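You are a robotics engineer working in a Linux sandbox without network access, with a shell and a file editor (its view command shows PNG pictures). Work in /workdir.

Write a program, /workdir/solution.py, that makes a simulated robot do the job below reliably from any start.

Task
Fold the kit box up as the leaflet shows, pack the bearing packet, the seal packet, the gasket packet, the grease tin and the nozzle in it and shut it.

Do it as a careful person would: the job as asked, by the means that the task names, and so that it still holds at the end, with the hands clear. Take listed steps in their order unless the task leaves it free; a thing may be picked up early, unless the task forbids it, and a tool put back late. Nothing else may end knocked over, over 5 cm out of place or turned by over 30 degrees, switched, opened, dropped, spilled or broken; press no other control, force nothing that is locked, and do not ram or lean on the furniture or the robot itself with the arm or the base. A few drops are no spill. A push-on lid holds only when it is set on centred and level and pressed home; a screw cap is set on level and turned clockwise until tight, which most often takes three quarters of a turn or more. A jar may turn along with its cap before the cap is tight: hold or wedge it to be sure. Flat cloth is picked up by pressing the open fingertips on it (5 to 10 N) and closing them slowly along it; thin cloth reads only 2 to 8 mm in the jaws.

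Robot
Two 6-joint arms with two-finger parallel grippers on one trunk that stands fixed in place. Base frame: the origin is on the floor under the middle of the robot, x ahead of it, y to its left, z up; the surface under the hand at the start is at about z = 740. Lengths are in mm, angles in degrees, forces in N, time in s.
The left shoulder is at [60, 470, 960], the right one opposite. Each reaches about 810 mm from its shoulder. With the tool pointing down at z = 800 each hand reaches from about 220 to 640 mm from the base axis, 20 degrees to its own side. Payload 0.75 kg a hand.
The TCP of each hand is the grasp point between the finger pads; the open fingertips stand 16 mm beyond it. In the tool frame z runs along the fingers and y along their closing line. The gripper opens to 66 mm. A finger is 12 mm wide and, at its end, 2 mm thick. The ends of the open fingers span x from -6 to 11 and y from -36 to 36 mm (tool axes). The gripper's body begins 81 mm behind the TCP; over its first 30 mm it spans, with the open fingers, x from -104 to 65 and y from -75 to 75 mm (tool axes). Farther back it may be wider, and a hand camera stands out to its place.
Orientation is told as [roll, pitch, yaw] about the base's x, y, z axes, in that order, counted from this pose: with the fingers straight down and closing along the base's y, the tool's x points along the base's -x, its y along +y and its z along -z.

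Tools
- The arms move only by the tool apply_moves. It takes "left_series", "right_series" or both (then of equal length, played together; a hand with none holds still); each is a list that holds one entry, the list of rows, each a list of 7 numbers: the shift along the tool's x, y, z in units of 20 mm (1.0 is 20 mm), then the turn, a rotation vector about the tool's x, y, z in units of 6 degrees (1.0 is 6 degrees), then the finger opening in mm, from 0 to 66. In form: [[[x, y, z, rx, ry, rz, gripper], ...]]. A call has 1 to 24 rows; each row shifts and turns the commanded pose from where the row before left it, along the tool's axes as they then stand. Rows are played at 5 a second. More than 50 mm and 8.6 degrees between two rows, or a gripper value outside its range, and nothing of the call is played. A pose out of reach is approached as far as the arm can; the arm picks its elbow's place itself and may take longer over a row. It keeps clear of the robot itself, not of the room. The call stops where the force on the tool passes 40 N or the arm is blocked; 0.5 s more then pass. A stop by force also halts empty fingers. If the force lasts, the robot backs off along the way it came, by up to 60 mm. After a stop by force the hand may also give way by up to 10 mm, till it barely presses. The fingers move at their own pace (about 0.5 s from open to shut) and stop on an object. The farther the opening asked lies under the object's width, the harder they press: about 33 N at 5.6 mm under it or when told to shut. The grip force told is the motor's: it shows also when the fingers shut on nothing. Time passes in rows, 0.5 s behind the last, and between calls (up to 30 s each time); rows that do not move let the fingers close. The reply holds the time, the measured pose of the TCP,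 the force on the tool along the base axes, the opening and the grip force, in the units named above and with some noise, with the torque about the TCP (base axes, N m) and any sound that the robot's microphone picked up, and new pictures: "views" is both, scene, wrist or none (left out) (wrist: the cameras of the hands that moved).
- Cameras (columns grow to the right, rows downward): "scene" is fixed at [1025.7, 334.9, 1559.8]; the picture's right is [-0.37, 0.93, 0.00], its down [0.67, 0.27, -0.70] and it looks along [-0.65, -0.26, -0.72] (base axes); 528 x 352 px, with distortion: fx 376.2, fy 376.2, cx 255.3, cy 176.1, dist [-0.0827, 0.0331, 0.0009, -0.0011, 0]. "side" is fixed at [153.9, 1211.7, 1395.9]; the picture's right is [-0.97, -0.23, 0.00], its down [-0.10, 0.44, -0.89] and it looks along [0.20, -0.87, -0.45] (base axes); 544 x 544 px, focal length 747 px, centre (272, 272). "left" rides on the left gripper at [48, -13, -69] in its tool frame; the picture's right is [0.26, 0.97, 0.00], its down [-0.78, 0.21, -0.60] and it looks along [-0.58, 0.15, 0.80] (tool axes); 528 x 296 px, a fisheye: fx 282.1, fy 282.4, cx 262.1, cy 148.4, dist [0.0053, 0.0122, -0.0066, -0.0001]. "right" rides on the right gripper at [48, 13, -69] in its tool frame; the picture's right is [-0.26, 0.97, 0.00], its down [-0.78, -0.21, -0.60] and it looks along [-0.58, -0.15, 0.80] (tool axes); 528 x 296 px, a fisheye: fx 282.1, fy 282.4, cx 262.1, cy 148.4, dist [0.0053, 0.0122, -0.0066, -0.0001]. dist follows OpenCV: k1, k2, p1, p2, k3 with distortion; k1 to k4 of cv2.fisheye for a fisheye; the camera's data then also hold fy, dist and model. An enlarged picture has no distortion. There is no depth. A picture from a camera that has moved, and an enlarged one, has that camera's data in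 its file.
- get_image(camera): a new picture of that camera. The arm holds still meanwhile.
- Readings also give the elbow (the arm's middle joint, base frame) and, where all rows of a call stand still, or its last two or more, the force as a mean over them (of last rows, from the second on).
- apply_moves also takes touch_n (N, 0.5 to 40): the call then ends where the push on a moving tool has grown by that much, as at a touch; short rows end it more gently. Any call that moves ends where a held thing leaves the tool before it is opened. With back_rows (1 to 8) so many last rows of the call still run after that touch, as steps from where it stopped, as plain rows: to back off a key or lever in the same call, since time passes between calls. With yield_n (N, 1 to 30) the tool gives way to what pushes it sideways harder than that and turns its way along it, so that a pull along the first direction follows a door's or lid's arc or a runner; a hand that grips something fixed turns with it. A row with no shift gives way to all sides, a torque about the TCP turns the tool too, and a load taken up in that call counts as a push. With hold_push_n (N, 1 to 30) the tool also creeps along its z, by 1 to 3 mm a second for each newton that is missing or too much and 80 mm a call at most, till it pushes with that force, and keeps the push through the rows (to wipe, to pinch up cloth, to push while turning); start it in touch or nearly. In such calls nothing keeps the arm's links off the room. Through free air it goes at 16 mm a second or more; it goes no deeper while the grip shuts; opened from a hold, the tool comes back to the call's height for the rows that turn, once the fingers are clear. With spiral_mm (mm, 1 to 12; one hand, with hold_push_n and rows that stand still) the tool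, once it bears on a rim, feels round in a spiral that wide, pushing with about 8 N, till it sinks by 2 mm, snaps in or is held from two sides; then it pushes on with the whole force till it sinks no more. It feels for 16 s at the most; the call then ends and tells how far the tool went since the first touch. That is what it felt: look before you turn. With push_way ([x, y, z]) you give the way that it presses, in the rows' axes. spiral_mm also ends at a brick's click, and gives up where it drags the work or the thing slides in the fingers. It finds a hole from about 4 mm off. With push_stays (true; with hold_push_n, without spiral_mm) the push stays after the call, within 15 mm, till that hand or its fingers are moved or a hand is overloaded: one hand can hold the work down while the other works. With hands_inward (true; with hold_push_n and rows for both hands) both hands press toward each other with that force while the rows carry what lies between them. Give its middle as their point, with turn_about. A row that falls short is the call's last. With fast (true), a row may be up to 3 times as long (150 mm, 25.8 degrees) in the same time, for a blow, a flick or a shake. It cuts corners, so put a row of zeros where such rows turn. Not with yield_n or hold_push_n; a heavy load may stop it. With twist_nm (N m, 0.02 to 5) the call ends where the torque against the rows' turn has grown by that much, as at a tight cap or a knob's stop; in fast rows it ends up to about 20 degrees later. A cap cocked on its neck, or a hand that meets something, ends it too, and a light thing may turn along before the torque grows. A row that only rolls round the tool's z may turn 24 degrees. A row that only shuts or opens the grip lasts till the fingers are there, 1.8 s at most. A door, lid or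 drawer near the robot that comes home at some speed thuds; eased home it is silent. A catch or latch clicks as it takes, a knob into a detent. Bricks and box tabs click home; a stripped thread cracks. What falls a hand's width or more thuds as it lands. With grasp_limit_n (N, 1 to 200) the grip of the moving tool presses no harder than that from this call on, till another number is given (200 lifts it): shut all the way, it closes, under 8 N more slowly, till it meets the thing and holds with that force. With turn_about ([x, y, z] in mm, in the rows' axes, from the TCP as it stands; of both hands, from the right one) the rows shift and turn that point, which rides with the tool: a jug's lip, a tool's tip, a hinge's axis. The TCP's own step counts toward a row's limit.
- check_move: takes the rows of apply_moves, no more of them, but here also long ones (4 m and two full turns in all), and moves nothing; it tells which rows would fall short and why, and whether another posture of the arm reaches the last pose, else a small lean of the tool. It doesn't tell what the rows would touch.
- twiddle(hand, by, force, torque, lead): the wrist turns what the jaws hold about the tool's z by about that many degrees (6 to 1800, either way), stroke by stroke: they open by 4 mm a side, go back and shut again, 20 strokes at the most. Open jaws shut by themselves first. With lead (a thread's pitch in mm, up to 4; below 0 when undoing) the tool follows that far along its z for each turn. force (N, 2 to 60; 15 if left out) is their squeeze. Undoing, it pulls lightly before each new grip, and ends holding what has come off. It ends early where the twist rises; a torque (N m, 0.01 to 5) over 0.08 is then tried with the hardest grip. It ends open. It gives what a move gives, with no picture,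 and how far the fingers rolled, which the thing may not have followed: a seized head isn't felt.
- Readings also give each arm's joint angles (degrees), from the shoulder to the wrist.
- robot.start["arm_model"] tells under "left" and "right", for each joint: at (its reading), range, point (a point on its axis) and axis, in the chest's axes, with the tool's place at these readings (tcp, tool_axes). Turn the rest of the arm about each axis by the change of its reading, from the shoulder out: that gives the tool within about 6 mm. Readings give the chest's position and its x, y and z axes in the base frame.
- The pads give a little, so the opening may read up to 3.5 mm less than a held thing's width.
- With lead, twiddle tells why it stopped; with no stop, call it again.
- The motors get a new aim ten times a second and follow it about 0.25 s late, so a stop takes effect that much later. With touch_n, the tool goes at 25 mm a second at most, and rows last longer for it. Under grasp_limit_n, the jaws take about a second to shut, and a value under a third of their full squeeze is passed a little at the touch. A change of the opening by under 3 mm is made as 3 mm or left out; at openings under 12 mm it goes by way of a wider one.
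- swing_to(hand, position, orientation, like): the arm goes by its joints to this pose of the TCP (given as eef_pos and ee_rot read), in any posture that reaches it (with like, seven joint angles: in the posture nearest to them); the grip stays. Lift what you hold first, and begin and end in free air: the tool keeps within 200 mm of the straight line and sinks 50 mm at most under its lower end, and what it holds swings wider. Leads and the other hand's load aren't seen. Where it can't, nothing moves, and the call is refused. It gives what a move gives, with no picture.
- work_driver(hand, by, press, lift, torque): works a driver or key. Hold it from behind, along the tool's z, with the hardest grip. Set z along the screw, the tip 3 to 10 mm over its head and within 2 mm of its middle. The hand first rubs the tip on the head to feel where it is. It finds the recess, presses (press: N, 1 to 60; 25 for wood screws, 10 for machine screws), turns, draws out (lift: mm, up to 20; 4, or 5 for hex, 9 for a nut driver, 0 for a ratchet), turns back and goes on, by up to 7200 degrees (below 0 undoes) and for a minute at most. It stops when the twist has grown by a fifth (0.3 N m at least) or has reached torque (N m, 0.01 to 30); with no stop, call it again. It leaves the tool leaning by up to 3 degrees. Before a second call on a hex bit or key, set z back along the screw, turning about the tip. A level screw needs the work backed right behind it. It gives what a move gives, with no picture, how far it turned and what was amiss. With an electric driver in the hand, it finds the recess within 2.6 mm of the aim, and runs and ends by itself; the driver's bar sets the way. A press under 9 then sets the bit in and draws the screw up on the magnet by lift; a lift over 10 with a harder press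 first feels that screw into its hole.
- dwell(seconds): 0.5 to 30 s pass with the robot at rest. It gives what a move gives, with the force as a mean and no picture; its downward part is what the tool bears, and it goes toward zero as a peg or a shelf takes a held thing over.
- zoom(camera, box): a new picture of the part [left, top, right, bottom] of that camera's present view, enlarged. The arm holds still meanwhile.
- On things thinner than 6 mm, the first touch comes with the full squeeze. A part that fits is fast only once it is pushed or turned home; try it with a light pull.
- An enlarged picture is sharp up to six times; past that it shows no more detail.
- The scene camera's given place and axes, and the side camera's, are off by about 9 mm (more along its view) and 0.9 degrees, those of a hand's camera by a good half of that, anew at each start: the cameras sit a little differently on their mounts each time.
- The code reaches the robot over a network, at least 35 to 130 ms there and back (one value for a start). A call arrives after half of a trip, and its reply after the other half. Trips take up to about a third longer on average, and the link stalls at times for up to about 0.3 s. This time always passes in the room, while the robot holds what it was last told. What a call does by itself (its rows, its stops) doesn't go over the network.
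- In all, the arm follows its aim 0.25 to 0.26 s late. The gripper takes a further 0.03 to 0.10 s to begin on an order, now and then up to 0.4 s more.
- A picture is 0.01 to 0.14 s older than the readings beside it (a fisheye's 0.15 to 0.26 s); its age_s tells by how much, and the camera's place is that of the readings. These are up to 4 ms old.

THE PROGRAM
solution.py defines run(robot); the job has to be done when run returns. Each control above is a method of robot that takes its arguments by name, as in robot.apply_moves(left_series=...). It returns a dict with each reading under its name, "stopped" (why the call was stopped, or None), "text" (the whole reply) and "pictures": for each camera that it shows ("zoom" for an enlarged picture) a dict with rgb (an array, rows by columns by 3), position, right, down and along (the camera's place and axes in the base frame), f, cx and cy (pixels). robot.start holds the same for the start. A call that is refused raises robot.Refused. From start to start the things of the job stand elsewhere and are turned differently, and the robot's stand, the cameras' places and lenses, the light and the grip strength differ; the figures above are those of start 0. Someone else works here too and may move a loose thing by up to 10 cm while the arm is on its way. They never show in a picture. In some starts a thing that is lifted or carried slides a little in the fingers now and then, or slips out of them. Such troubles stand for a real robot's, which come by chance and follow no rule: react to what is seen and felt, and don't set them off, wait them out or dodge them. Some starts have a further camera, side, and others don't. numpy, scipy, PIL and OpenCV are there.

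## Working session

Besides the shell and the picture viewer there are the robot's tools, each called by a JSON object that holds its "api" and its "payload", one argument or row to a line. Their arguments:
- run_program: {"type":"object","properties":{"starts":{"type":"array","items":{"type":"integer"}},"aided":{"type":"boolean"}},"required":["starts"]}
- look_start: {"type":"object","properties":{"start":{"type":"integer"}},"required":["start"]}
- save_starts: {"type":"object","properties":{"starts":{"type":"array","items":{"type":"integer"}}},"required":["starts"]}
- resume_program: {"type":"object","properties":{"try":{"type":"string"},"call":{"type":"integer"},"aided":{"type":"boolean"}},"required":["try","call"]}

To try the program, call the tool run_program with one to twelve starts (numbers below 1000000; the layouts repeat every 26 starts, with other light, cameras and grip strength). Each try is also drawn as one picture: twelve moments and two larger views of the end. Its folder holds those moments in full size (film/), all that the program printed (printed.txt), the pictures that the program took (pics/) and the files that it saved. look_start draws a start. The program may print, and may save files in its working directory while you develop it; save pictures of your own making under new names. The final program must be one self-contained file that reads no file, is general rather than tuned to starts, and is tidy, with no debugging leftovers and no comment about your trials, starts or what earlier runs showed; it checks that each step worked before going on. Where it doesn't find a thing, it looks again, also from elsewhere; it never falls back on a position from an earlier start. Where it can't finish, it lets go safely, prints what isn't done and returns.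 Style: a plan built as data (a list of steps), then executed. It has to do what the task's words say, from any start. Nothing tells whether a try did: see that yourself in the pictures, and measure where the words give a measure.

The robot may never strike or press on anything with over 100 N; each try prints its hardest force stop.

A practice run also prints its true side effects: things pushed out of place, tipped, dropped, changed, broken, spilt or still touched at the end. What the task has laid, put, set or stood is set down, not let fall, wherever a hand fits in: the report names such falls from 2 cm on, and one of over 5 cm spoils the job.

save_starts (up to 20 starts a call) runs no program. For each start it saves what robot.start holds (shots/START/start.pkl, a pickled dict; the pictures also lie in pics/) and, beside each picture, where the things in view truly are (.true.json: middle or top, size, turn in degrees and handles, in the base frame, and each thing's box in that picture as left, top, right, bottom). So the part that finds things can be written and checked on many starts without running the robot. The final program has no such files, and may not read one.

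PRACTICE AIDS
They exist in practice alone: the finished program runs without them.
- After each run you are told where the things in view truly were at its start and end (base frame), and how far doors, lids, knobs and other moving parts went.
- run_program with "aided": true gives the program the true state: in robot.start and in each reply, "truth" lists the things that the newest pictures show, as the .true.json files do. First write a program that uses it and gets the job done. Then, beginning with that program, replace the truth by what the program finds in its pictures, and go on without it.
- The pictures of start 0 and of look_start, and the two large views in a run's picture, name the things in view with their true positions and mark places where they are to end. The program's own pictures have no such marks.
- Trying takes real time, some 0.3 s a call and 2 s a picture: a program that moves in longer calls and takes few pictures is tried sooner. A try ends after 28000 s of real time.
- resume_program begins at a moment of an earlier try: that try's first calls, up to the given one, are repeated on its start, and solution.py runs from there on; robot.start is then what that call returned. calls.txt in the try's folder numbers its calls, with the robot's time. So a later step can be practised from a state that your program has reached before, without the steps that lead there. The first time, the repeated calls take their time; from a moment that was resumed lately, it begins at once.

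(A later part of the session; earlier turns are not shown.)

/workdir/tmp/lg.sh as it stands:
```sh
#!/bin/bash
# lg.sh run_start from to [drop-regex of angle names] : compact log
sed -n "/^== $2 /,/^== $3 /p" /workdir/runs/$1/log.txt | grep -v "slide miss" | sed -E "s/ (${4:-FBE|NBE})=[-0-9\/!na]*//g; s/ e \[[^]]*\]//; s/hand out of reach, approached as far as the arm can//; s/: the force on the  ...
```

```bash
cd /workdir; for s in 064_start{8,3,11,14}; do echo "#### $s"; W=130 tmp/lg.sh $s 14 15 'FBE|NBE|Nw|Fw|FL|LID|BW' | sed -E 's/ \| l / /; s/ r \[.*//; s/ g[0-9.]+//g; s/\[[0-9]+ -?[0-9]+ -?[0-9]+\] F/F/' | grep -v "^ !!.*click" | head -42; done
```

```text
#### 064_start8
== 14 @563 1043s lock
571 ~ stood -3.0 FFE=91 FS=77 FW=90 IW=62 NS=80 WT=8 [46 62 67] e[1 3 -2] w65.9
574 ~ fold 91 -2.0 FFE=104 FS=77 FW=93 IW=73 NS=79 WT=11 [48 62 57] e[3 -5 12] w31.1
576 ~ fold 78 0.8 FFE=87 FS=79 FW=78 IW=88 NS=79 WT=12 [48 77 55] e[3 -1 13] w28.6
578 ~ fold 82 0.8 FFE=90 FS=80 FW=81 IW=89 NS=80 WT=12 [48 75 55] e[4 0 15] w28.6
580 ~ fold 85 0.8 FFE=90 FS=87 FW=90 IW=128 NS=87 WT=19 [48 76 34] e[3 1 0] w23.8
582 ~ fold 90 -0.2 FFE=90 FS=87 FW=90 IW=128 NS=87 WT=22 [46 72 29] e[1 -2 1] w19.7
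587 ~ squeezed FFE=90 FS=88 FW=91 IW=121 NS=88 WT=58 [46 78 23] e[2 -1 5] w8.1
593 look
602 ~ pressed 79.0 FFE=90 FS=88 FW=90 IW=116 NFE=90 NS=88 WT=63 [46 78 16] e[5 4 -2] w8.4
608 ~ again FFE=90 FS=88 FW=90 IW=110 NFE=90 NS=88 WT=71 [47 78 13] e[5 6 -5] w8.1
613 ~ pressed 79.0 FFE=90 FS=89 FW=90 IW=100 NFE=90 NS=89 WT=80 [47 78 13] e[5 6 -5] w9.2
618 ~ seated FFE=90 FS=89 FW=91 IW=94 NFE=90 NS=89 WT=87 [48 79 14] e[6 6 -4] w18.4
627 look l [401 -2 2] 0.9 FW=91/89 WT=87/86 IW=106/94! FS=90/89 FFE=90/90 NS=90/89 NFE=90/90
== 15 @628 1186s crease the lid flap
#### 064_start3
== 14 @544 1016s lock
558 look l [396 -2 0] 0.88 
569 ~ stood -3.0 FFE=105 FS=76 FW=94 IW=61 NS=81 WT=8 [44 59 65] e[0 0 -3] w65.9
572 ~ fold 91 -2.0 FFE=111 FS=76 FW=95 IW=65 NS=79 WT=14 [45 62 58] e[4 -7 14] w30.9
574 ~ fold 78 0.8 FFE=101 FS=77 FW=87 IW=78 NS=79 WT=12 [44 69 56] e[4 -10 14] w29.7
578 ~ fold 82 3.8 FFE=89 FS=87 FW=83 IW=112 NS=87 WT=13 [45 76 43] e[4 -1 4] w27.3
580 ~ fold 85 3.8 FFE=89 FS=89 FW=86 IW=123 NS=89 WT=14 [44 75 38] e[4 -1 3] w23.5
582 ~ fold 90 2.8 FFE=90 FS=89 FW=90 IW=135 NS=89 WT=20 [43 76 29] e[3 1 0] w20.7
587 ~ squeezed FFE=90 FS=90 FW=91 IW=127 NS=90 WT=46 [45 77 24] e[4 -3 6] w10.4
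593 look
604 ~ pressed 79.0 FFE=90 FS=89 FW=90 IW=109 NFE=90 NS=89 WT=71 [45 78 16] e[4 0 -2] w8.8
609 ~ seated FFE=90 FS=89 FW=91 IW=94 NFE=90 NS=89 WT=86 [45 77 16] e[5 -2 -2] w17.8
618 look l [401 -1 -2] 0.86 FW=92/89 WT=87/85 IW=106/94! FS=90/89 FFE=90/90 NS=90/89 NFE=90/90
== 15 @619 1158s crease the lid flap
#### 064_start11
== 14 @603 1078s lock
611 ~ stood -3.0 FFE=110 FS=78 FW=94 IW=67 NS=80 WT=8 [40 57 70] e[-6 -1 2] w66.0
614 ~ fold 91 -2.0 FFE=117 FS=75 FW=96 IW=67 NS=77 WT=12 [39 59 58] e[-4 -9 13] w30.7
616 ~ fold 78 0.8 FFE=103 FS=75 FW=84 IW=79 NS=77 WT=12 [39 71 58] e[-4 -8 16] w29.0
620 ~ fold 82 3.8 FFE=97 FS=81 FW=78 IW=92 NS=81 WT=12 [39 78 55] e[-4 1 15] w27.1
622 ~ fold 85 3.8 FFE=88 FS=81 FW=81 IW=92 NS=81 WT=12 [39 77 54] e[-4 1 20] w23.1
624 ~ fold 90 2.8 FFE=91 FS=81 FW=91 IW=85 NS=81 WT=12 [39 68 56] e[-4 -7 27] w20.5
626 ~ fold 75 0.8 FFE=88 FS=81 FW=74 IW=93 NS=81 WT=12 [39 81 55] e[-4 -1 13] w26.7
628 ~ fold 82 0.8 FFE=89 FS=81 FW=86 IW=85 NS=81 WT=12 [39 70 56] e[-4 -6 16] w26.7
632 ~ fold 85 3.8 FFE=88 FS=81 FW=80 IW=93 NS=81 WT=12 [40 77 54] e[-3 1 20] w24.8
634 ~ fold 90 2.8 FFE=91 FS=81 FW=91 IW=85 NS=81 WT=12 [40 69 56] e[-4 -6 27] w19.5
636 ~ fold 80 0.8 FFE=88 FS=81 FW=78 IW=88 NS=81 WT=12 [40 76 56] e[-4 -2 13] w29.0
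638 ~ fold 82 0.8 FFE=89 FS=81 FW=86 IW=85 NS=81 WT=12 [40 71 56] e[-4 -6 16] w26.7
642 ~ fold 85 3.8 FFE=88 FS=81 FW=79 IW=94 NS=81 WT=12 [40 78 54] e[-3 2 20] w24.8
644 ~ fold 90 2.8 FFE=91 FS=81 FW=90 IW=85 NS=82 WT=12 [40 69 56] e[-3 -6 27] w19.8
TROUBLE 644 lock - the inner wall hasn't come down over the ears []
655 look l [394 1 2] 0.91 FW=55/53 WT=12/11 IW=82/84 FS=79/81 FFE=89/88 NS=79/82 NFE=87/87
671 look l [395 0 1] 0.8 
680 ~ stood -3.0 FFE=109 FS=81 FW=93 IW=83 NS=81 WT=11 [39 55 66] e[-5 -1 2] w66.0
683 ~ fold 91 -2.0 FFE=108 FS=79 FW=93 IW=80 NS=80 WT=11 [39 63 54] e[-2 -7 9] w32.0
685 ~ fold 78 0.8 FFE=92 FS=80 FW=81 IW=92 NS=80 WT=11 [39 74 54] e[-2 -6 11] w29.7
689 ~ fold 82 3.4 FFE=88 FS=87 FW=78 IW=108 NS=87 WT=12 [39 79 47] e[-2 0 8] w27.4
691 ~ fold 85 3.4 FFE=89 FS=89 FW=81 IW=116 NFE=89 WT=12 [39 78 44] e[-2 0 9] w25.1
693 ~ fold 90 2.4 FFE=89 FS=90 FW=86 IW=125 NFE=89 WT=10 [40 75 41] e[-1 -2 12] w19.8
 !! 694 stopped in row 2 (left hand): the held thing left the tool
699 ~ squeezed FFE=90 FS=90 FW=91 IW=130 NFE=90 WT=39 [40 75 29] e[-1 -7 11] w10.9
702 ~ squeezed FFE=90 FS=90 FW=91 IW=127 NFE=90 WT=47 [38 76 28] e[-3 -5 10] w9.6
709 look
720 ~ pressed 79.0 FFE=90 FS=89 FW=90 IW=100 NFE=90 NS=89 WT=80 [39 77 24] e[1 3 6] w9.2
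725 ~ seated FFE=90 FS=89 FW=91 IW=94 NFE=90 NS=89 WT=87 [39 77 24] e[0 2 6] w18.5
735 look l [398 5 0] 0.87 FW=91/89 WT=87/86 IW=106/94! FS=90/89 FFE=90/90 NS=90/89 NFE=90/90
== 15 @736 1306s crease the lid flap
#### 064_start14
== 14 @654 1187s lock
664 ~ stood -3.0 FFE=114 FS=78 FW=94 IW=58 NS=79 WT=8 [47 58 65] e[0 -2 -4] w65.9
667 ~ fold 91 -2.0 FFE=120 FS=74 FW=98 IW=62 NS=76 WT=14 [48 58 57] e[4 -9 12] w31.3
669 ~ fold 78 0.8 FFE=111 FS=74 FW=89 IW=74 NS=75 WT=12 [48 66 57] e[3 -11 14] w29.4
673 ~ fold 82 3.8 FFE=111 FS=77 FW=87 IW=81 NS=78 WT=12 [48 69 55] e[4 -6 16] w28.1
677 ~ fold 85 6.4 FFE=98 FS=83 FW=76 IW=94 NS=82 WT=14 [50 81 53] e[6 6 18] w24.3
681 ~ fold 90 2.4 FFE=90 FS=80 FW=89 IW=79 NS=82 WT=13 [56 71 55] e[12 -3 26] w18.6
683 ~ fold 75 0.8 FFE=86 FS=81 FW=72 IW=91 NS=82 WT=14 [56 83 54] e[12 2 12] w27.8
687 ~ fold 82 -0.4 FFE=88 FS=80 FW=81 IW=86 NS=82 WT=14 [57 74 54] e[13 -2 15] w28.4
689 ~ fold 85 -0.4 FFE=91 FS=80 FW=90 IW=78 NS=82 WT=14 [57 68 55] e[13 -7 20] w22.7
693 ~ fold 90 1.6 FFE=90 FS=80 FW=90 IW=77 NS=82 WT=13 [56 70 55] e[12 -4 26] w19.7
695 ~ fold 80 0.8 FFE=88 FS=80 FW=73 IW=90 NS=82 WT=14 [57 81 54] e[13 5 11] w27.8
699 ~ fold 82 -1.5 FFE=89 FS=80 FW=87 IW=79 NS=82 WT=14 [57 68 55] e[13 -7 16] w27.8
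703 ~ fold 85 1.5 FFE=88 FS=80 FW=83 IW=86 NS=82 WT=14 [57 75 54] e[13 0 20] w23.0
705 ~ fold 90 0.5 FFE=94 FS=80 FW=91 IW=75 NS=82 WT=14 [56 68 55] e[12 -6 26] w20.2
TROUBLE 705 lock - the inner wall hasn't come down over the ears []
716 look l [397 -11 -1] 0.89 FW=56/55 WT=12/11 IW=75/76 FS=79/80 FFE=90/88 NS=78/82 NFE=88/87
733 look l [396 1 0] 0.86 
741 ~ stood -3.0 FFE=111 FS=80 FW=93 IW=76 NS=82 WT=11 [45 54 60] e[-1 -1 -4] w65.9
744 ~ fold 91 -2.0 FFE=111 FS=79 FW=94 IW=76 NS=80 WT=13 [44 62 53] e[4 -7 8] w32.1
746 ~ fold 78 0.8 FFE=98 FS=80 FW=84 IW=87 NS=80 WT=12 [43 73 52] e[4 -7 9] w29.7
750 ~ fold 82 3.1 FFE=89 FS=87 FW=82 IW=111 NS=87 WT=14 [44 76 42] e[4 -2 3] w27.0
752 ~ fold 85 3.1 FFE=89 FS=89 FW=86 IW=123 NS=89 WT=15 [44 76 36] e[4 -1 2] w24.6
754 ~ fold 90 2.1 FFE=90 FS=89 FW=90 IW=135 NS=89 WT=20 [42 76 28] e[2 0 -1] w20.5
759 ~ squeezed FFE=90 FS=90 FW=91 IW=128 NS=90 WT=42 [43 78 26] e[3 -3 8] w11.1
762 ~ squeezed FFE=90 FS=90 FW=91 IW=126 NS=90 WT=48 [44 77 22] e[2 -3 4] w10.0
768 look
777 ~ pressed 79.0 FFE=90 FS=89 FW=90 IW=101 NFE=90 NS=89 WT=80 [43 78 16] e[5 -1 -2] w9.2
782 ~ seated FFE=90 FS=89 FW=91 IW=94 NFE=90 NS=89 WT=87 [43 78 16] e[5 -2 -2] w18.4
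791 look l [404 -1 -1] 0.95 FW=91/89 WT=87/86 IW=106/94! FS=90/89 FFE=90/90 NS=90/89 NFE=90/90
== 15 @792 1431s crease the lid flap
```

```bash
cd /workdir; for s in 064_start{6,16,18,19}; do echo "#### $s"; W=130 tmp/lg.sh $s 14 15 'FBE|NBE|Nw|Fw|FL|LID|BW|NFE|NS' | sed -E 's/ \| l / /; s/ r \[.*//; s/ g[0-9.]+//g; s/\[[0-9]+ -?[0-9]+ -?[0-9]+\] F/F/; s/ ~ fold//' | grep -v "^ !!.*click\|pressed\|seated\|again" | head -44; done
```

```text
#### 064_start6
== 14 @786 1321s lock
795 ~ stood -3.0 FFE=92 FS=77 FW=91 IW=61 WT=8 [43 62 68] e[-2 1 -1] w65.9
798 91 -2.0 FFE=100 FS=78 FW=92 IW=77 WT=11 [43 66 55] e[1 -4 10] w32.3
800 78 0.8 FFE=88 FS=80 FW=84 IW=92 WT=11 [42 76 52] e[-1 -5 9] w28.0
804 82 3.1 FFE=89 FS=86 FW=87 IW=118 WT=14 [41 79 41] e[-1 2 2] w27.8
806 85 3.1 FFE=90 FS=87 FW=90 IW=130 WT=19 [41 79 35] e[-1 3 1] w22.7
810 90 0.7 FFE=90 FS=88 FW=90 IW=130 WT=21 [40 75 30] e[-2 -1 1] w19.8
815 ~ squeezed FFE=90 FS=88 FW=91 IW=124 WT=53 [40 79 27] e[-2 -2 9] w8.6
821 look
846 look l [390 -3 0] 0.95 FW=91/89 WT=87/86 IW=106/93! FS=90/89 FFE=90/90
== 15 @847 1435s crease the lid flap
#### 064_start16
== 14 @588 1079s lock
596 ~ stood -3.0 FFE=99 FS=77 FW=92 IW=63 WT=8 [42 62 66] e[-2 1 -2] w66.0
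599 91 -2.0 FFE=108 FS=77 FW=94 IW=73 WT=12 [42 63 55] e[2 -7 10] w31.9
601 78 0.8 FFE=90 FS=81 FW=80 IW=92 WT=11 [41 77 52] e[1 -4 9] w29.5
605 82 2.6 FFE=88 FS=86 FW=81 IW=107 WT=11 [42 78 46] e[2 0 7] w28.5
607 85 2.6 FFE=89 FS=89 FW=85 IW=121 WT=14 [42 77 38] e[1 -1 3] w24.1
 !! 608 stopped in row 5 (left hand): the held thing left the tool
610 90 1.6 FFE=90 FS=89 FW=90 IW=135 WT=19 [41 77 29] e[0 1 0] w20.2
615 ~ squeezed FFE=90 FS=90 FW=91 IW=130 WT=38 [42 77 26] e[0 -4 8] w12.0
618 ~ squeezed FFE=90 FS=90 FW=91 IW=128 WT=42 [42 78 24] e[-2 -3 6] w10.9
621 ~ squeezed FFE=90 FS=90 FW=91 IW=127 WT=46 [42 78 24] e[-2 -3 6] w10.0
628 look
654 look l [393 -9 -2] 0.77 FW=92/89 WT=87/86 IW=107/93! FS=90/89 FFE=90/90
== 15 @655 1208s crease the lid flap
#### 064_start18
== 14 @619 1136s lock
627 ~ stood -3.0 FFE=98 FS=80 FW=92 IW=67 WT=8 [42 60 69] e[-4 1 2] w66.0
630 91 -2.0 FFE=104 FS=77 FW=93 IW=72 WT=12 [40 63 56] e[-4 -6 11] w31.5
632 78 0.8 FFE=87 FS=79 FW=80 IW=86 WT=12 [39 76 55] e[-4 -4 13] w28.9
636 82 2.5 FFE=88 FS=81 FW=78 IW=92 WT=12 [41 80 54] e[-3 2 14] w26.7
639 85 1.8 FFE=89 FS=81 FW=87 IW=85 WT=12 [41 73 54] e[-3 -4 20] w24.1
643 90 2.5 FFE=90 FS=81 FW=90 IW=84 WT=12 [40 71 55] e[-4 -4 26] w18.6
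645 75 0.8 FFE=86 FS=81 FW=73 IW=93 WT=12 [40 83 54] e[-4 1 11] w26.2
647 82 0.8 FFE=88 FS=81 FW=84 IW=86 WT=12 [41 74 54] e[-3 -3 15] w26.4
651 85 2.5 FFE=88 FS=81 FW=83 IW=90 WT=12 [42 76 53] e[-2 0 19] w24.0
653 90 1.5 FFE=94 FS=81 FW=91 IW=84 WT=12 [41 70 55] e[-3 -6 26] w18.6
655 80 0.8 FFE=88 FS=81 FW=76 IW=91 WT=12 [40 79 54] e[-3 1 11] w27.9
657 82 0.8 FFE=88 FS=81 FW=81 IW=89 WT=12 [42 76 54] e[-2 -1 14] w28.2
659 85 0.8 FFE=90 FS=81 FW=90 IW=84 WT=12 [42 71 54] e[-2 -6 20] w22.9
663 90 2.7 FFE=89 FS=81 FW=87 IW=84 WT=12 [41 73 55] e[-3 -2 26] w20.2
TROUBLE 663 lock - the inner wall hasn't come down over the ears []
674 look l [388 3 2] 0.87 FW=54/52 WT=12/11 IW=81/84 FS=80/82 FFE=89/87
689 look l [395 -1 1] 0.85 
697 ~ stood -3.0 FFE=91 FS=82 FW=91 IW=84 WT=11 [42 57 68] e[-4 -1 4] w66.0
700 91 -2.0 FFE=90 FS=81 FW=90 IW=82 WT=11 [42 66 56] e[0 -5 11] w31.2
702 78 0.8 FFE=86 FS=81 FW=71 IW=95 WT=11 [42 84 53] e[0 1 11] w28.5
704 82 0.8 FFE=89 FS=82 FW=74 IW=96 WT=12 [43 82 53] e[1 3 13] w28.3
707 85 0.1 FFE=88 FS=82 FW=84 IW=89 WT=12 [43 75 54] e[1 -4 20] w24.1
711 90 1.1 FFE=89 FS=82 FW=85 IW=85 WT=12 [42 75 55] e[0 -4 26] w19.1
713 75 0.8 FFE=86 FS=82 FW=70 IW=95 WT=13 [42 85 53] e[0 0 11] w26.8
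715 82 0.8 FFE=90 FS=83 FW=73 IW=96 WT=13 [43 84 52] e[1 4 13] w26.8
718 85 -0.2 FFE=89 FS=82 FW=86 IW=86 WT=12 [43 74 54] e[1 -5 20] w22.3
722 90 1.6 FFE=88 FS=82 FW=82 IW=88 WT=12 [43 77 54] e[0 -1 25] w19.9
724 80 0.8 FFE=86 FS=82 FW=71 IW=95 WT=13 [43 84 53] e[0 3 10] w27.8
728 82 -1.0 FFE=87 FS=82 FW=78 IW=90 WT=13 [44 78 54] e[1 -2 15] w28.1
730 85 -1.0 FFE=89 FS=81 FW=88 IW=84 WT=12 [44 72 54] e[1 -7 20] w22.8
734 90 1.0 FFE=88 FS=81 FW=84 IW=86 WT=12 [43 76 54] e[0 -3 26] w20.4
TROUBLE 734 lock - the inner wall hasn't come down over the ears []
745 look l [396 -3 -1] 0.87 FW=55/52 WT=12/11 IW=80/84 FS=80/82 FFE=89/86
753 ~ stood -3.0 FFE=94 FS=81 FW=91 IW=84 WT=11 [38 57 68] e[-5 -1 4] w66.0
756 91 -2.0 FFE=90 FS=80 FW=90 IW=89 WT=11 [37 67 49] e[-4 -3 5] w32.4
758 78 0.8 FFE=89 FS=81 FW=87 IW=95 WT=12 [34 76 49] e[-7 -5 6] w30.0
762 82 3.1 FFE=89 FS=84 FW=89 IW=115 WT=14 [38 82 45] e[-3 3 6] w27.4
766 85 1.4 FFE=90 FS=84 FW=90 IW=117 WT=17 [40 79 42] e[-1 0 7] w24.4
 !! 767 stopped in row 8 (left hand): the held thing left the tool
769 90 0.4 FFE=90 FS=86 FW=90 IW=123 WT=21 [39 72 34] e[-2 -4 5] w19.9
774 ~ squeezed FFE=90 FS=88 FW=91 IW=121 WT=58 [41 78 26] e[0 -5 8] w7.9
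781 look
807 look l [401 -3 -1] 0.89 FW=91/89 WT=87/84 IW=106/95! FS=90/89 FFE=90/90
#### 064_start19
== 14 @920 1534s lock
931 ~ stood -3.0 FFE=98 FS=78 FW=92 IW=69 WT=8 [43 58 68] e[-2 0 1] w65.9
934 91 -2.0 FFE=104 FS=77 FW=93 IW=73 WT=11 [44 62 57] e[1 -6 12] w31.1
936 78 0.8 FFE=86 FS=79 FW=77 IW=88 WT=11 [44 77 56] e[1 -2 13] w28.9
938 82 0.8 FFE=89 FS=80 FW=80 IW=90 WT=11 [45 76 55] e[1 -1 15] w27.0
940 85 0.8 FFE=90 FS=80 FW=90 IW=86 WT=11 [45 68 55] e[1 -8 21] w24.1
944 90 2.8 FFE=89 FS=80 FW=86 IW=86 WT=11 [44 73 56] e[1 -2 27] w19.6
946 75 0.8 FFE=86 FS=80 FW=75 IW=90 WT=12 [44 80 55] e[1 -1 13] w26.3
948 82 0.8 FFE=88 FS=80 FW=82 IW=87 WT=12 [44 74 55] e[1 -2 16] w26.6
952 85 2.1 FFE=88 FS=80 FW=84 IW=88 WT=12 [44 74 55] e[2 -2 20] w24.4
956 90 2.4 FFE=89 FS=80 FW=86 IW=86 WT=12 [44 73 56] e[1 -2 27] w19.6
958 80 0.8 FFE=86 FS=80 FW=75 IW=91 WT=12 [44 80 55] e[1 2 12] w27.4
962 82 -0.4 FFE=89 FS=80 FW=86 IW=86 WT=12 [45 71 56] e[2 -7 16] w27.4
966 85 2.6 FFE=88 FS=80 FW=81 IW=90 WT=12 [45 77 54] e[2 0 20] w23.7
968 90 1.6 FFE=90 FS=80 FW=89 IW=86 WT=12 [45 72 56] e[2 -5 27] w18.5
TROUBLE 968 lock - the inner wall hasn't come down over the ears []
979 look l [392 -8 -1] 0.77 FW=53/51 WT=12/11 IW=84/86 FS=77/80 FFE=87/86
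991 look l [398 0 0] 0.8 
999 ~ stood -3.0 FFE=104 FS=80 FW=92 IW=82 WT=11 [42 56 64] e[-2 -1 0] w65.9
1002 91 -2.0 FFE=90 FS=79 FW=90 IW=89 WT=10 [42 67 50] e[2 -3 6] w32.2
1004 78 0.8 FFE=89 FS=80 FW=89 IW=94 WT=10 [38 73 50] e[-2 -8 7] w29.6
1008 82 3.8 FFE=90 FS=82 FW=89 IW=103 WT=15 [39 77 47] e[-1 0 7] w26.6
1010 85 3.8 FFE=90 FS=83 FW=89 IW=108 WT=19 [41 76 44] e[0 -1 10] w24.1
1012 90 2.8 FFE=90 FS=84 FW=89 IW=113 WT=20 [41 73 41] e[0 -3 12] w19.6
1017 ~ squeezed FFE=90 FS=86 FW=90 IW=127 WT=23 [41 74 40] e[1 -6 22] w13.3
1020 ~ squeezed FFE=90 FS=87 FW=90 IW=126 WT=38 [41 75 29] e[1 -6 11] w13.3
1023 ~ squeezed FFE=90 FS=87 FW=90 IW=126 WT=39 [40 75 30] e[0 -6 12] w12.6
1026 ~ squeezed FFE=90 FS=88 FW=90 IW=126 WT=39 [41 75 31] e[0 -6 13] w12.6
1034 look
1059 look l [403 -1 -2] 0.87 FW=92/89 WT=87/86 IW=106/94! FS=90/89 FFE=90/90
== 15 @1060 1777s crease the lid flap
```

```bash
cd /workdir; for s in 064_start{6,19}; do echo "#### $s"; W=120 tmp/lg.sh $s 11 12 'FBE|NBE|Nw|Fw|FL|LID|BW|NFE|NS|FS|FFE' | awk '/look/{printf "%s\n",$0; next}{printf "%s;",$0}' | cut -c1-200 | head -24; done; for s in 064_start{3,8,11,14,16,18} 063_start{3,4,6,8,9,11,12,13}; do echo -n "$s: "; W=120 tmp/lg.sh $s 11 12 | grep -o " IW=[-0-9/]*" | tr -d '\n'; echo; done
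```

```text
#### 064_start6
== 11 @478 835s crease the inner wall; missed 0.0 47.4 slid 13; missed 1.4 49.4 slid 13; lift 0 11 17 caught 55.4 end 42.6 0.1;502 look l [393 1 2] 0.94 IW=0/-0
 lift 0 18 17 caught 58.9 end 53.6 8.7; !! 513 stopped in row 3 (left hand): the held thing left the tool;522 look l [396 -20 2] 0.97 IW=11/13
535 look l [396 -3 1] 0.94 
 lift 2 18 17 caught 58.4 end 46.2 8.6; !! 546 stopped in row 3 (left hand): the held thing left the tool;555 look l [399 -16 0] 0.94 IW=25/25
571 look l [398 0 1] 0.94 
 lift 4 18 17 caught 60.3 end 47.7 0.0;588 look l [396 -8 1] 0.95 IW=27/26
 lift 8 30 17 caught 55.5 end 44.2 2.1;606 look l [393 -13 1] 0.94 IW=27/26
 lift 8 24 17 caught 59.7 end 46.1 0.0;624 look l [390 -17 1] 0.94 IW=27/26
639 look l [396 -2 1] 0.94 
 lift 6 30 17 caught 56.8 end 45.1 0.2;657 look l [395 -5 0] 0.93 IW=27/26
 lift 6 30 17 caught 57.4 end 44.6 8.3; !! 668 stopped in row 3 (left hand): the held thing left the tool;677 look l [397 -23 0] 0.95 IW=26/28
692 look l [396 0 0] 0.93 
 lift 4 14 17 caught 57.6 end 46.6 1.6;709 look l [394 -2 0] 0.94 IW=29/28
 fold 24 125 end 15.0 3.5;726 look l [390 -4 1] 0.94 IW=67/64
TROUBLE 726 crease the inner wall - the inner wall doesn't stay up [];733 look l [390 -4 1] 0.94 
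== 12 @734 1225s crease the wall top;
#### 064_start19
== 11 @554 970s crease the inner wall; lift 0 11 17 caught 64.8 end 51.8 7.6;573 look l [391 -14 2] 0.84 IW=12/12
 lift 6 11 17 caught 62.9 end 50.3 8.1;592 look l [389 -27 2] 0.82 IW=23/23
605 look l [394 0 2] 0.86 
 lift 4 11 17 caught 62.2 end 49.6 0.0;623 look l [392 -2 2] 0.83 IW=28/26
 fold 24 125 end 54.4 14.0;639 look l [391 2 2] 0.84 IW=27/26
 lift 0 18 17 caught 57.7 end 47.4 2.6;656 look l [390 -5 2] 0.84 IW=28/26
 fold 24 125 end 57.7 13.9;672 look l [389 -3 2] 0.84 IW=27/26
 lift 4 24 17 caught 61.4 end 48.1 0.1;690 look l [385 -9 3] 0.84 IW=28/26
 fold 24 125 end 58.5 13.4;706 look l [383 -5 3] 0.82 IW=28/26
 lift 4 30 17 caught 59.9 end 47.7 0.0;724 look l [381 -9 4] 0.82 IW=28/26
741 look l [390 -2 1] 0.84 
 fold 23 125 end 55.1 13.9;758 look l [389 -3 2] 0.84 IW=26/25
TROUBLE 758 crease the inner wall - the inner wall doesn't stay up [];765 look l [389 -3 2] 0.83 
 lift 4 11 17 caught 62.9 end 48.5 0.2;782 look l [387 -9 2] 0.84 IW=28/26
797 look l [397 3 1] 0.84 
 lift 4 18 17 caught 59.9 end 48.1 0.1;814 look l [392 2 1] 0.83 IW=27/26
 lift 2 30 17 caught 58.8 end 45.9 8.4; !! 825 stopped in row 3 (left hand): the held thing left the tool;834 look l [397 -21 2] 0.84 IW=28/29
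848 look l [396 -2 0] 0.84 
 fold 24 125 end 15.9 4.5;866 look l [394 -3 0] 0.83 IW=65/61
== 12 @867 1436s crease the wall top;
064_start3:  IW=20/18 IW=47/43 IW=73/69
064_start8:  IW=23/20 IW=43/42 IW=73/69
064_start11:  IW=21/17 IW=48/44 IW=75/70
064_start14:  IW=13/12 IW=30/27 IW=63/60
064_start16:  IW=20/20 IW=46/46 IW=60/58
064_start18:  IW=19/16 IW=47/44 IW=71/65
063_start3:  IW=17/16 IW=37/35 IW=71/66
063_start4:  IW=18/15 IW=45/42 IW=73/68
063_start6:  IW=18/15 IW=20/17 IW=34/30 IW=76/70
063_start8:  IW=25/19 IW=30/23 IW=29/23 IW=69/61
063_start9:  IW=22/20 IW=45/43 IW=74/69
063_start11:  IW=16/13 IW=33/29 IW=69/63
063_start12:  IW=12/13 IW=24/24 IW=26/25 IW=27/25 IW=26/25 IW=26/25 IW=24/25 IW=46/44 IW=69/65
063_start13:  IW=19/19 IW=44/43 IW=72/70
```

```bash
cd /workdir; W=150 tmp/lg.sh 064_start6 18 26 'FBE|NBE|Nw|Fw|FL|NFE|NS|FS|FFE|IW|WT' | head -70
```

```text
== 18 @1023 1744s fold the back wall up
1042 look r [403 3 -3] 0.98 
 pinch 2.2 14.0
1055 ~ lifted [402 3 -3] FW=89 LID=5 | l [48 29 4] e[2 1 1] w0.0 g0.0 r [-80 -124 140] e[2 -5 -1] w2.2 g14.5
1063 look r [403 2 -3] 0.89 BW=18/20 LID=1/nan
1068 ~ broken [402 3 -3] FW=89 LID=27 | l [48 29 4] e[2 1 1] w0.0 g0.2 r [-27 -24 161] e[-3 2 0] w0.0 g19.5
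1077 look r [405 4 -3] 0.84 BW=36/38 LID=12/9
== 19 @1078 1861s pack the bearing packet
1081 see bear [298 379 0] 0.89 [-4 -1]
1083 see bear [299 380 0] 0.91 [-3 0]
 down bearing packet [-0.9 1.2 -0.2]
 took bearing packet 46.0 45.9 9.4 tilt 0
 carry 26 top 59 tilt 0
 !! 1093 stopped in row 11 (left hand): the held thing left the tool
TROUBLE 1093 pack the bearing packet - the bearing packet has slipped from the fingers []
1104 look l [405 3 -3] 0.87 
1109 look l [405 3 -3] 0.87 
 scores 0.0 0.0
1111 see bear [316 305 18] 0.83 [-4 -1]
1113 see bear [317 305 18] 0.91 [-3 -1]
1115 see bear [318 304 18] 0.91 [-2 -2]
 down bearing packet [-3.9 1.3 -1.7]
 took bearing packet 46.0 45.8 9.8 tilt 1
 carry 21 top 59 tilt 1
 set bearing packet [-0.2 -1.5 1.8] 45.8 9.7
1140 look l [404 2 -3] 0.87 
 scores 0.86 0.43 0.63
1140 see bear [355 26 87] 0.86 [3 1]
== 20 @1141 1934s pack the seal packet
1143 see seal [480 295 3] 0.97 [-2 1]
1145 see seal [481 295 3] 0.97 [-1 1]
 down seal packet [-4.8 0. -3.9]
 took seal packet 40.0 39.2 7.8 tilt 0
 carry 21 top 59 tilt 0
 set seal packet [-3.2 0.4 1.5] 39.7 8.2
1172 look l [364 -100 -16] 0.82 WIDE
 scores 0.0 0.0 0.0 0.0
TROUBLE 1172 pack the seal packet - the seal packet isn't in the box []
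1179 look l [362 -102 -16] 0.81 
1184 look l [365 -100 -16] 0.85 
 scores 0.0 0.0
1186 see seal [400 24 87] 0.97 [1 0]
1188 see seal [401 24 87] 0.98 [2 0]
 down seal packet [-3.2 0.5 0.3]
 took seal packet 40.0 39.0 7.7 tilt 1
 carry 10 top 59 tilt 12
 set seal packet [1.9 -1.5 9.2] 39.2 7.7
1215 look l [365 -103 -16] 0.85 
 scores 0.96 0.75 0.55
1215 see seal [378 -80 72] 0.96 [2 0]
== 21 @1216 2035s pack the gasket packet
1218 see gask [293 457 174] 0.94 [-4 0]
1220 see gask [294 457 174] 0.95 [-3 0]
 down gasket packet [-0.7 0.1 -1.2]
 took gasket packet 52.0 51.0 7.5 tilt 1
 carry 41 top 59 tilt 1
 set gasket packet [0.3 0.9 0.2] 51.2 7.7
TROUBLE 1234 pack the gasket packet - the left hand can't reach [431. -105. 822.] ['carry:2030', 'carry:2009', 'move:343']
1241 look l [363 -103 -16] 0.8 
1246 look l [364 -102 -16] 0.84 
 scores 0.0 0.0
1249 see gask [289 458 171] 0.95 [-4 0]
1251 see gask [290 458 171] 0.95 [-3 0]
 down gasket packet [-0.4 -0. -0.8]
 took gasket packet 52.0 51.0 8.1 tilt 0
 carry 41 top 59 tilt 0
 set gasket packet [4.7 -0.1 0.6] 51.0 7.8
TROUBLE 1265 pack the gasket packet - the left hand can't reach [423. -102. 817.] ['carry:2030', 'carry:2009', 'move:343']
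1272 look l [363 -102 -16] 0.82 
1277 look l [364 -102 -15] 0.84 
```

```bash
cd /workdir; cat tmp/edlib.py; grep -il "slip\|fell\|let fall" runs/06[1-4]*/printed.txt; tail -n 12 runs/064_start16/printed.txt | cut -c1-300; sed -n 1,45p dev/parts.py; grep -n "def rest_pose" -A6 dev/*.py; grep -n "def look_pose" -A10 dev/*.py
```

```text
def sub(path,a,b,n=1):
    path='/workdir/dev/'+path if '/' not in path else path
    s=open(path).read(); assert s.count(a)>=1,(path,a); assert n!=1 or s.count(a)==1,(path,a,s.count(a)); open(path,'w').write(s.replace(a,b))
def cut(path,start,end,new):
    path='/workdir/dev/'+path if '/' not in path else path
    s=open(path).read(); i=s.index(start); j=s.index(end,i+1) if end else len(s); open(path,'w').write(s[:i]+new+s[j:])
runs/063_start12/printed.txt
runs/064_start16/printed.txt
runs/064_start6/printed.txt
pack the bearing packet: the bearing packet has slipped from the fingers
pack the nozzle: the nozzle isn't between the fingers
shut the lid: the flap doesn't go in
shut the lid: the box can't be made out
shut the lid: the box can't be made out
shut the lid: the box can't be made out
Not done: shut the lid; take the hands clear


# ---------------------------------------------------------------- finding the parts

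def ring(radius, height):
    return [(radius * np.cos(a), radius * np.sin(a), height) for a in np.linspace(0, 2 * np.pi, 24, endpoint=False)]


def disc(radius):
    return cv2.getStructuringElement(cv2.MORPH_ELLIPSE, (2 * int(radius) + 1,) * 2)


def block(size):
    return [(x * size[0] / 2, y * size[1] / 2, z * size[2]) for x in (-1, 1) for y in (-1, 1) for z in (0, 1)]


class Part:
    """A thing to be packed: its size, its colour, its place in the box and where it was last seen (x, y, turn)."""

    def __init__(self, name, size, colour, slot, tips, shape=None):
        self.name, self.size, self.colour, self.slot, self.tips = name, vec(*size), colour, slot, tips
        self.round = shape is not None
        self.shape = np.array(shape or block(size), float)
        self.outside = np.array(sum((ring(size[0] / 2, z) for z in (2, size[2])), []) if self.round else
                                [(a + b) / 2 for a in self.shape for b in self.shape])
        self.place, self.floor, self.lifted, self.fallen = None, 0.0, False, False

    def yaws(self):
        return [0] if self.round else np.arange(0, 90 if self.size[0] == self.size[1] else 180, 3.0)


def kit():
    return {part.name: part for part in [
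        Part("bearing packet", (46, 46, 28), "yellow", (-48, 19), 7),
        Part("seal packet", (40, 40, 26), "blue", (6, 22), 7),
        Part("gasket packet", (36, 52, 18), "red", (54, 16), 4),
        Part("grease tin", (43, 43, 22), "green and white", (-33, -37), 6, ring(20.3, 22)),
        Part("nozzle", (34, 34, 30), "black", (28, -38), 2.5, ring(17, 0) + ring(17, 9) + ring(6, 30))]}


def colour_maps(rgb):
    """For each colour that matters, how far each pixel has it."""
    smooth = cv2.GaussianBlur(rgb.astype("f4") / 255, (0, 0), 0.7)
    hue, strength, light = np.moveaxis(cv2.cvtColor(smooth, cv2.COLOR_RGB2HSV), -1, 0)
    lit = light > 0.1
dev/calib.py:3:def rest_pose(arm):
dev/calib.py-4-    return Pose([290, 400 * arm.sign, 960], DOWN)
dev/calib.py-5-
dev/calib.py-6-
dev/calib.py-7-def look_pose(arm, point, distance, heading, slant, roll=0.0):
dev/calib.py-8-    """A tool pose whose camera sees 'point' above the fingertips from 'distance' away, tipped outward as far as the reach asks."""
dev/calib.py-9-    R, mount = turn(EZ, heading * arm.sign) @ turn(EY, slant) @ turn(EX, roll * arm.sign) @ DOWN, arm.mount()
dev/calib.py:7:def look_pose(arm, point, distance, heading, slant, roll=0.0):
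dev/calib.py-8-    """A tool pose whose camera sees 'point' above the fingertips from 'distance' away, tipped outward as far as the reach asks."""
dev/calib.py-9-    R, mount = turn(EZ, heading * arm.sign) @ turn(EY, slant) @ turn(EX, roll * arm.sign) @ DOWN, arm.mount()
dev/calib.py-10-    upright = Pose(point - R @ (mount.p + distance * mount.R @ unit(vec(0, -0.1, 1))), R)
dev/calib.py-11-    poses = [upright.about(point, np.cross(arm.away(point), EZ), tilt) for tilt in (0, 5, -5, 10, -10, 15, -15, 20, 25, 30, 35, 40)]
dev/calib.py-12-    return min(poses, key=lambda pose: max(arm.strain([pose]), 0.85) + (pose.p[0] < 215 and pose.p[2] < 905 and abs(pose.p[1]) < 330))
dev/calib.py-13-
dev/calib.py-14-
dev/calib.py-15-CALIBRATION_LOOKS = [(0, 0, 300, 0), (-55, -10, 260, 12), (-110, -5, 240, -10), (-150, -25, 230, 15), (-60, -25, 215, -20),
dev/calib.py-16-                     (20, -15, 230, 10)]
dev/calib.py-17-
```

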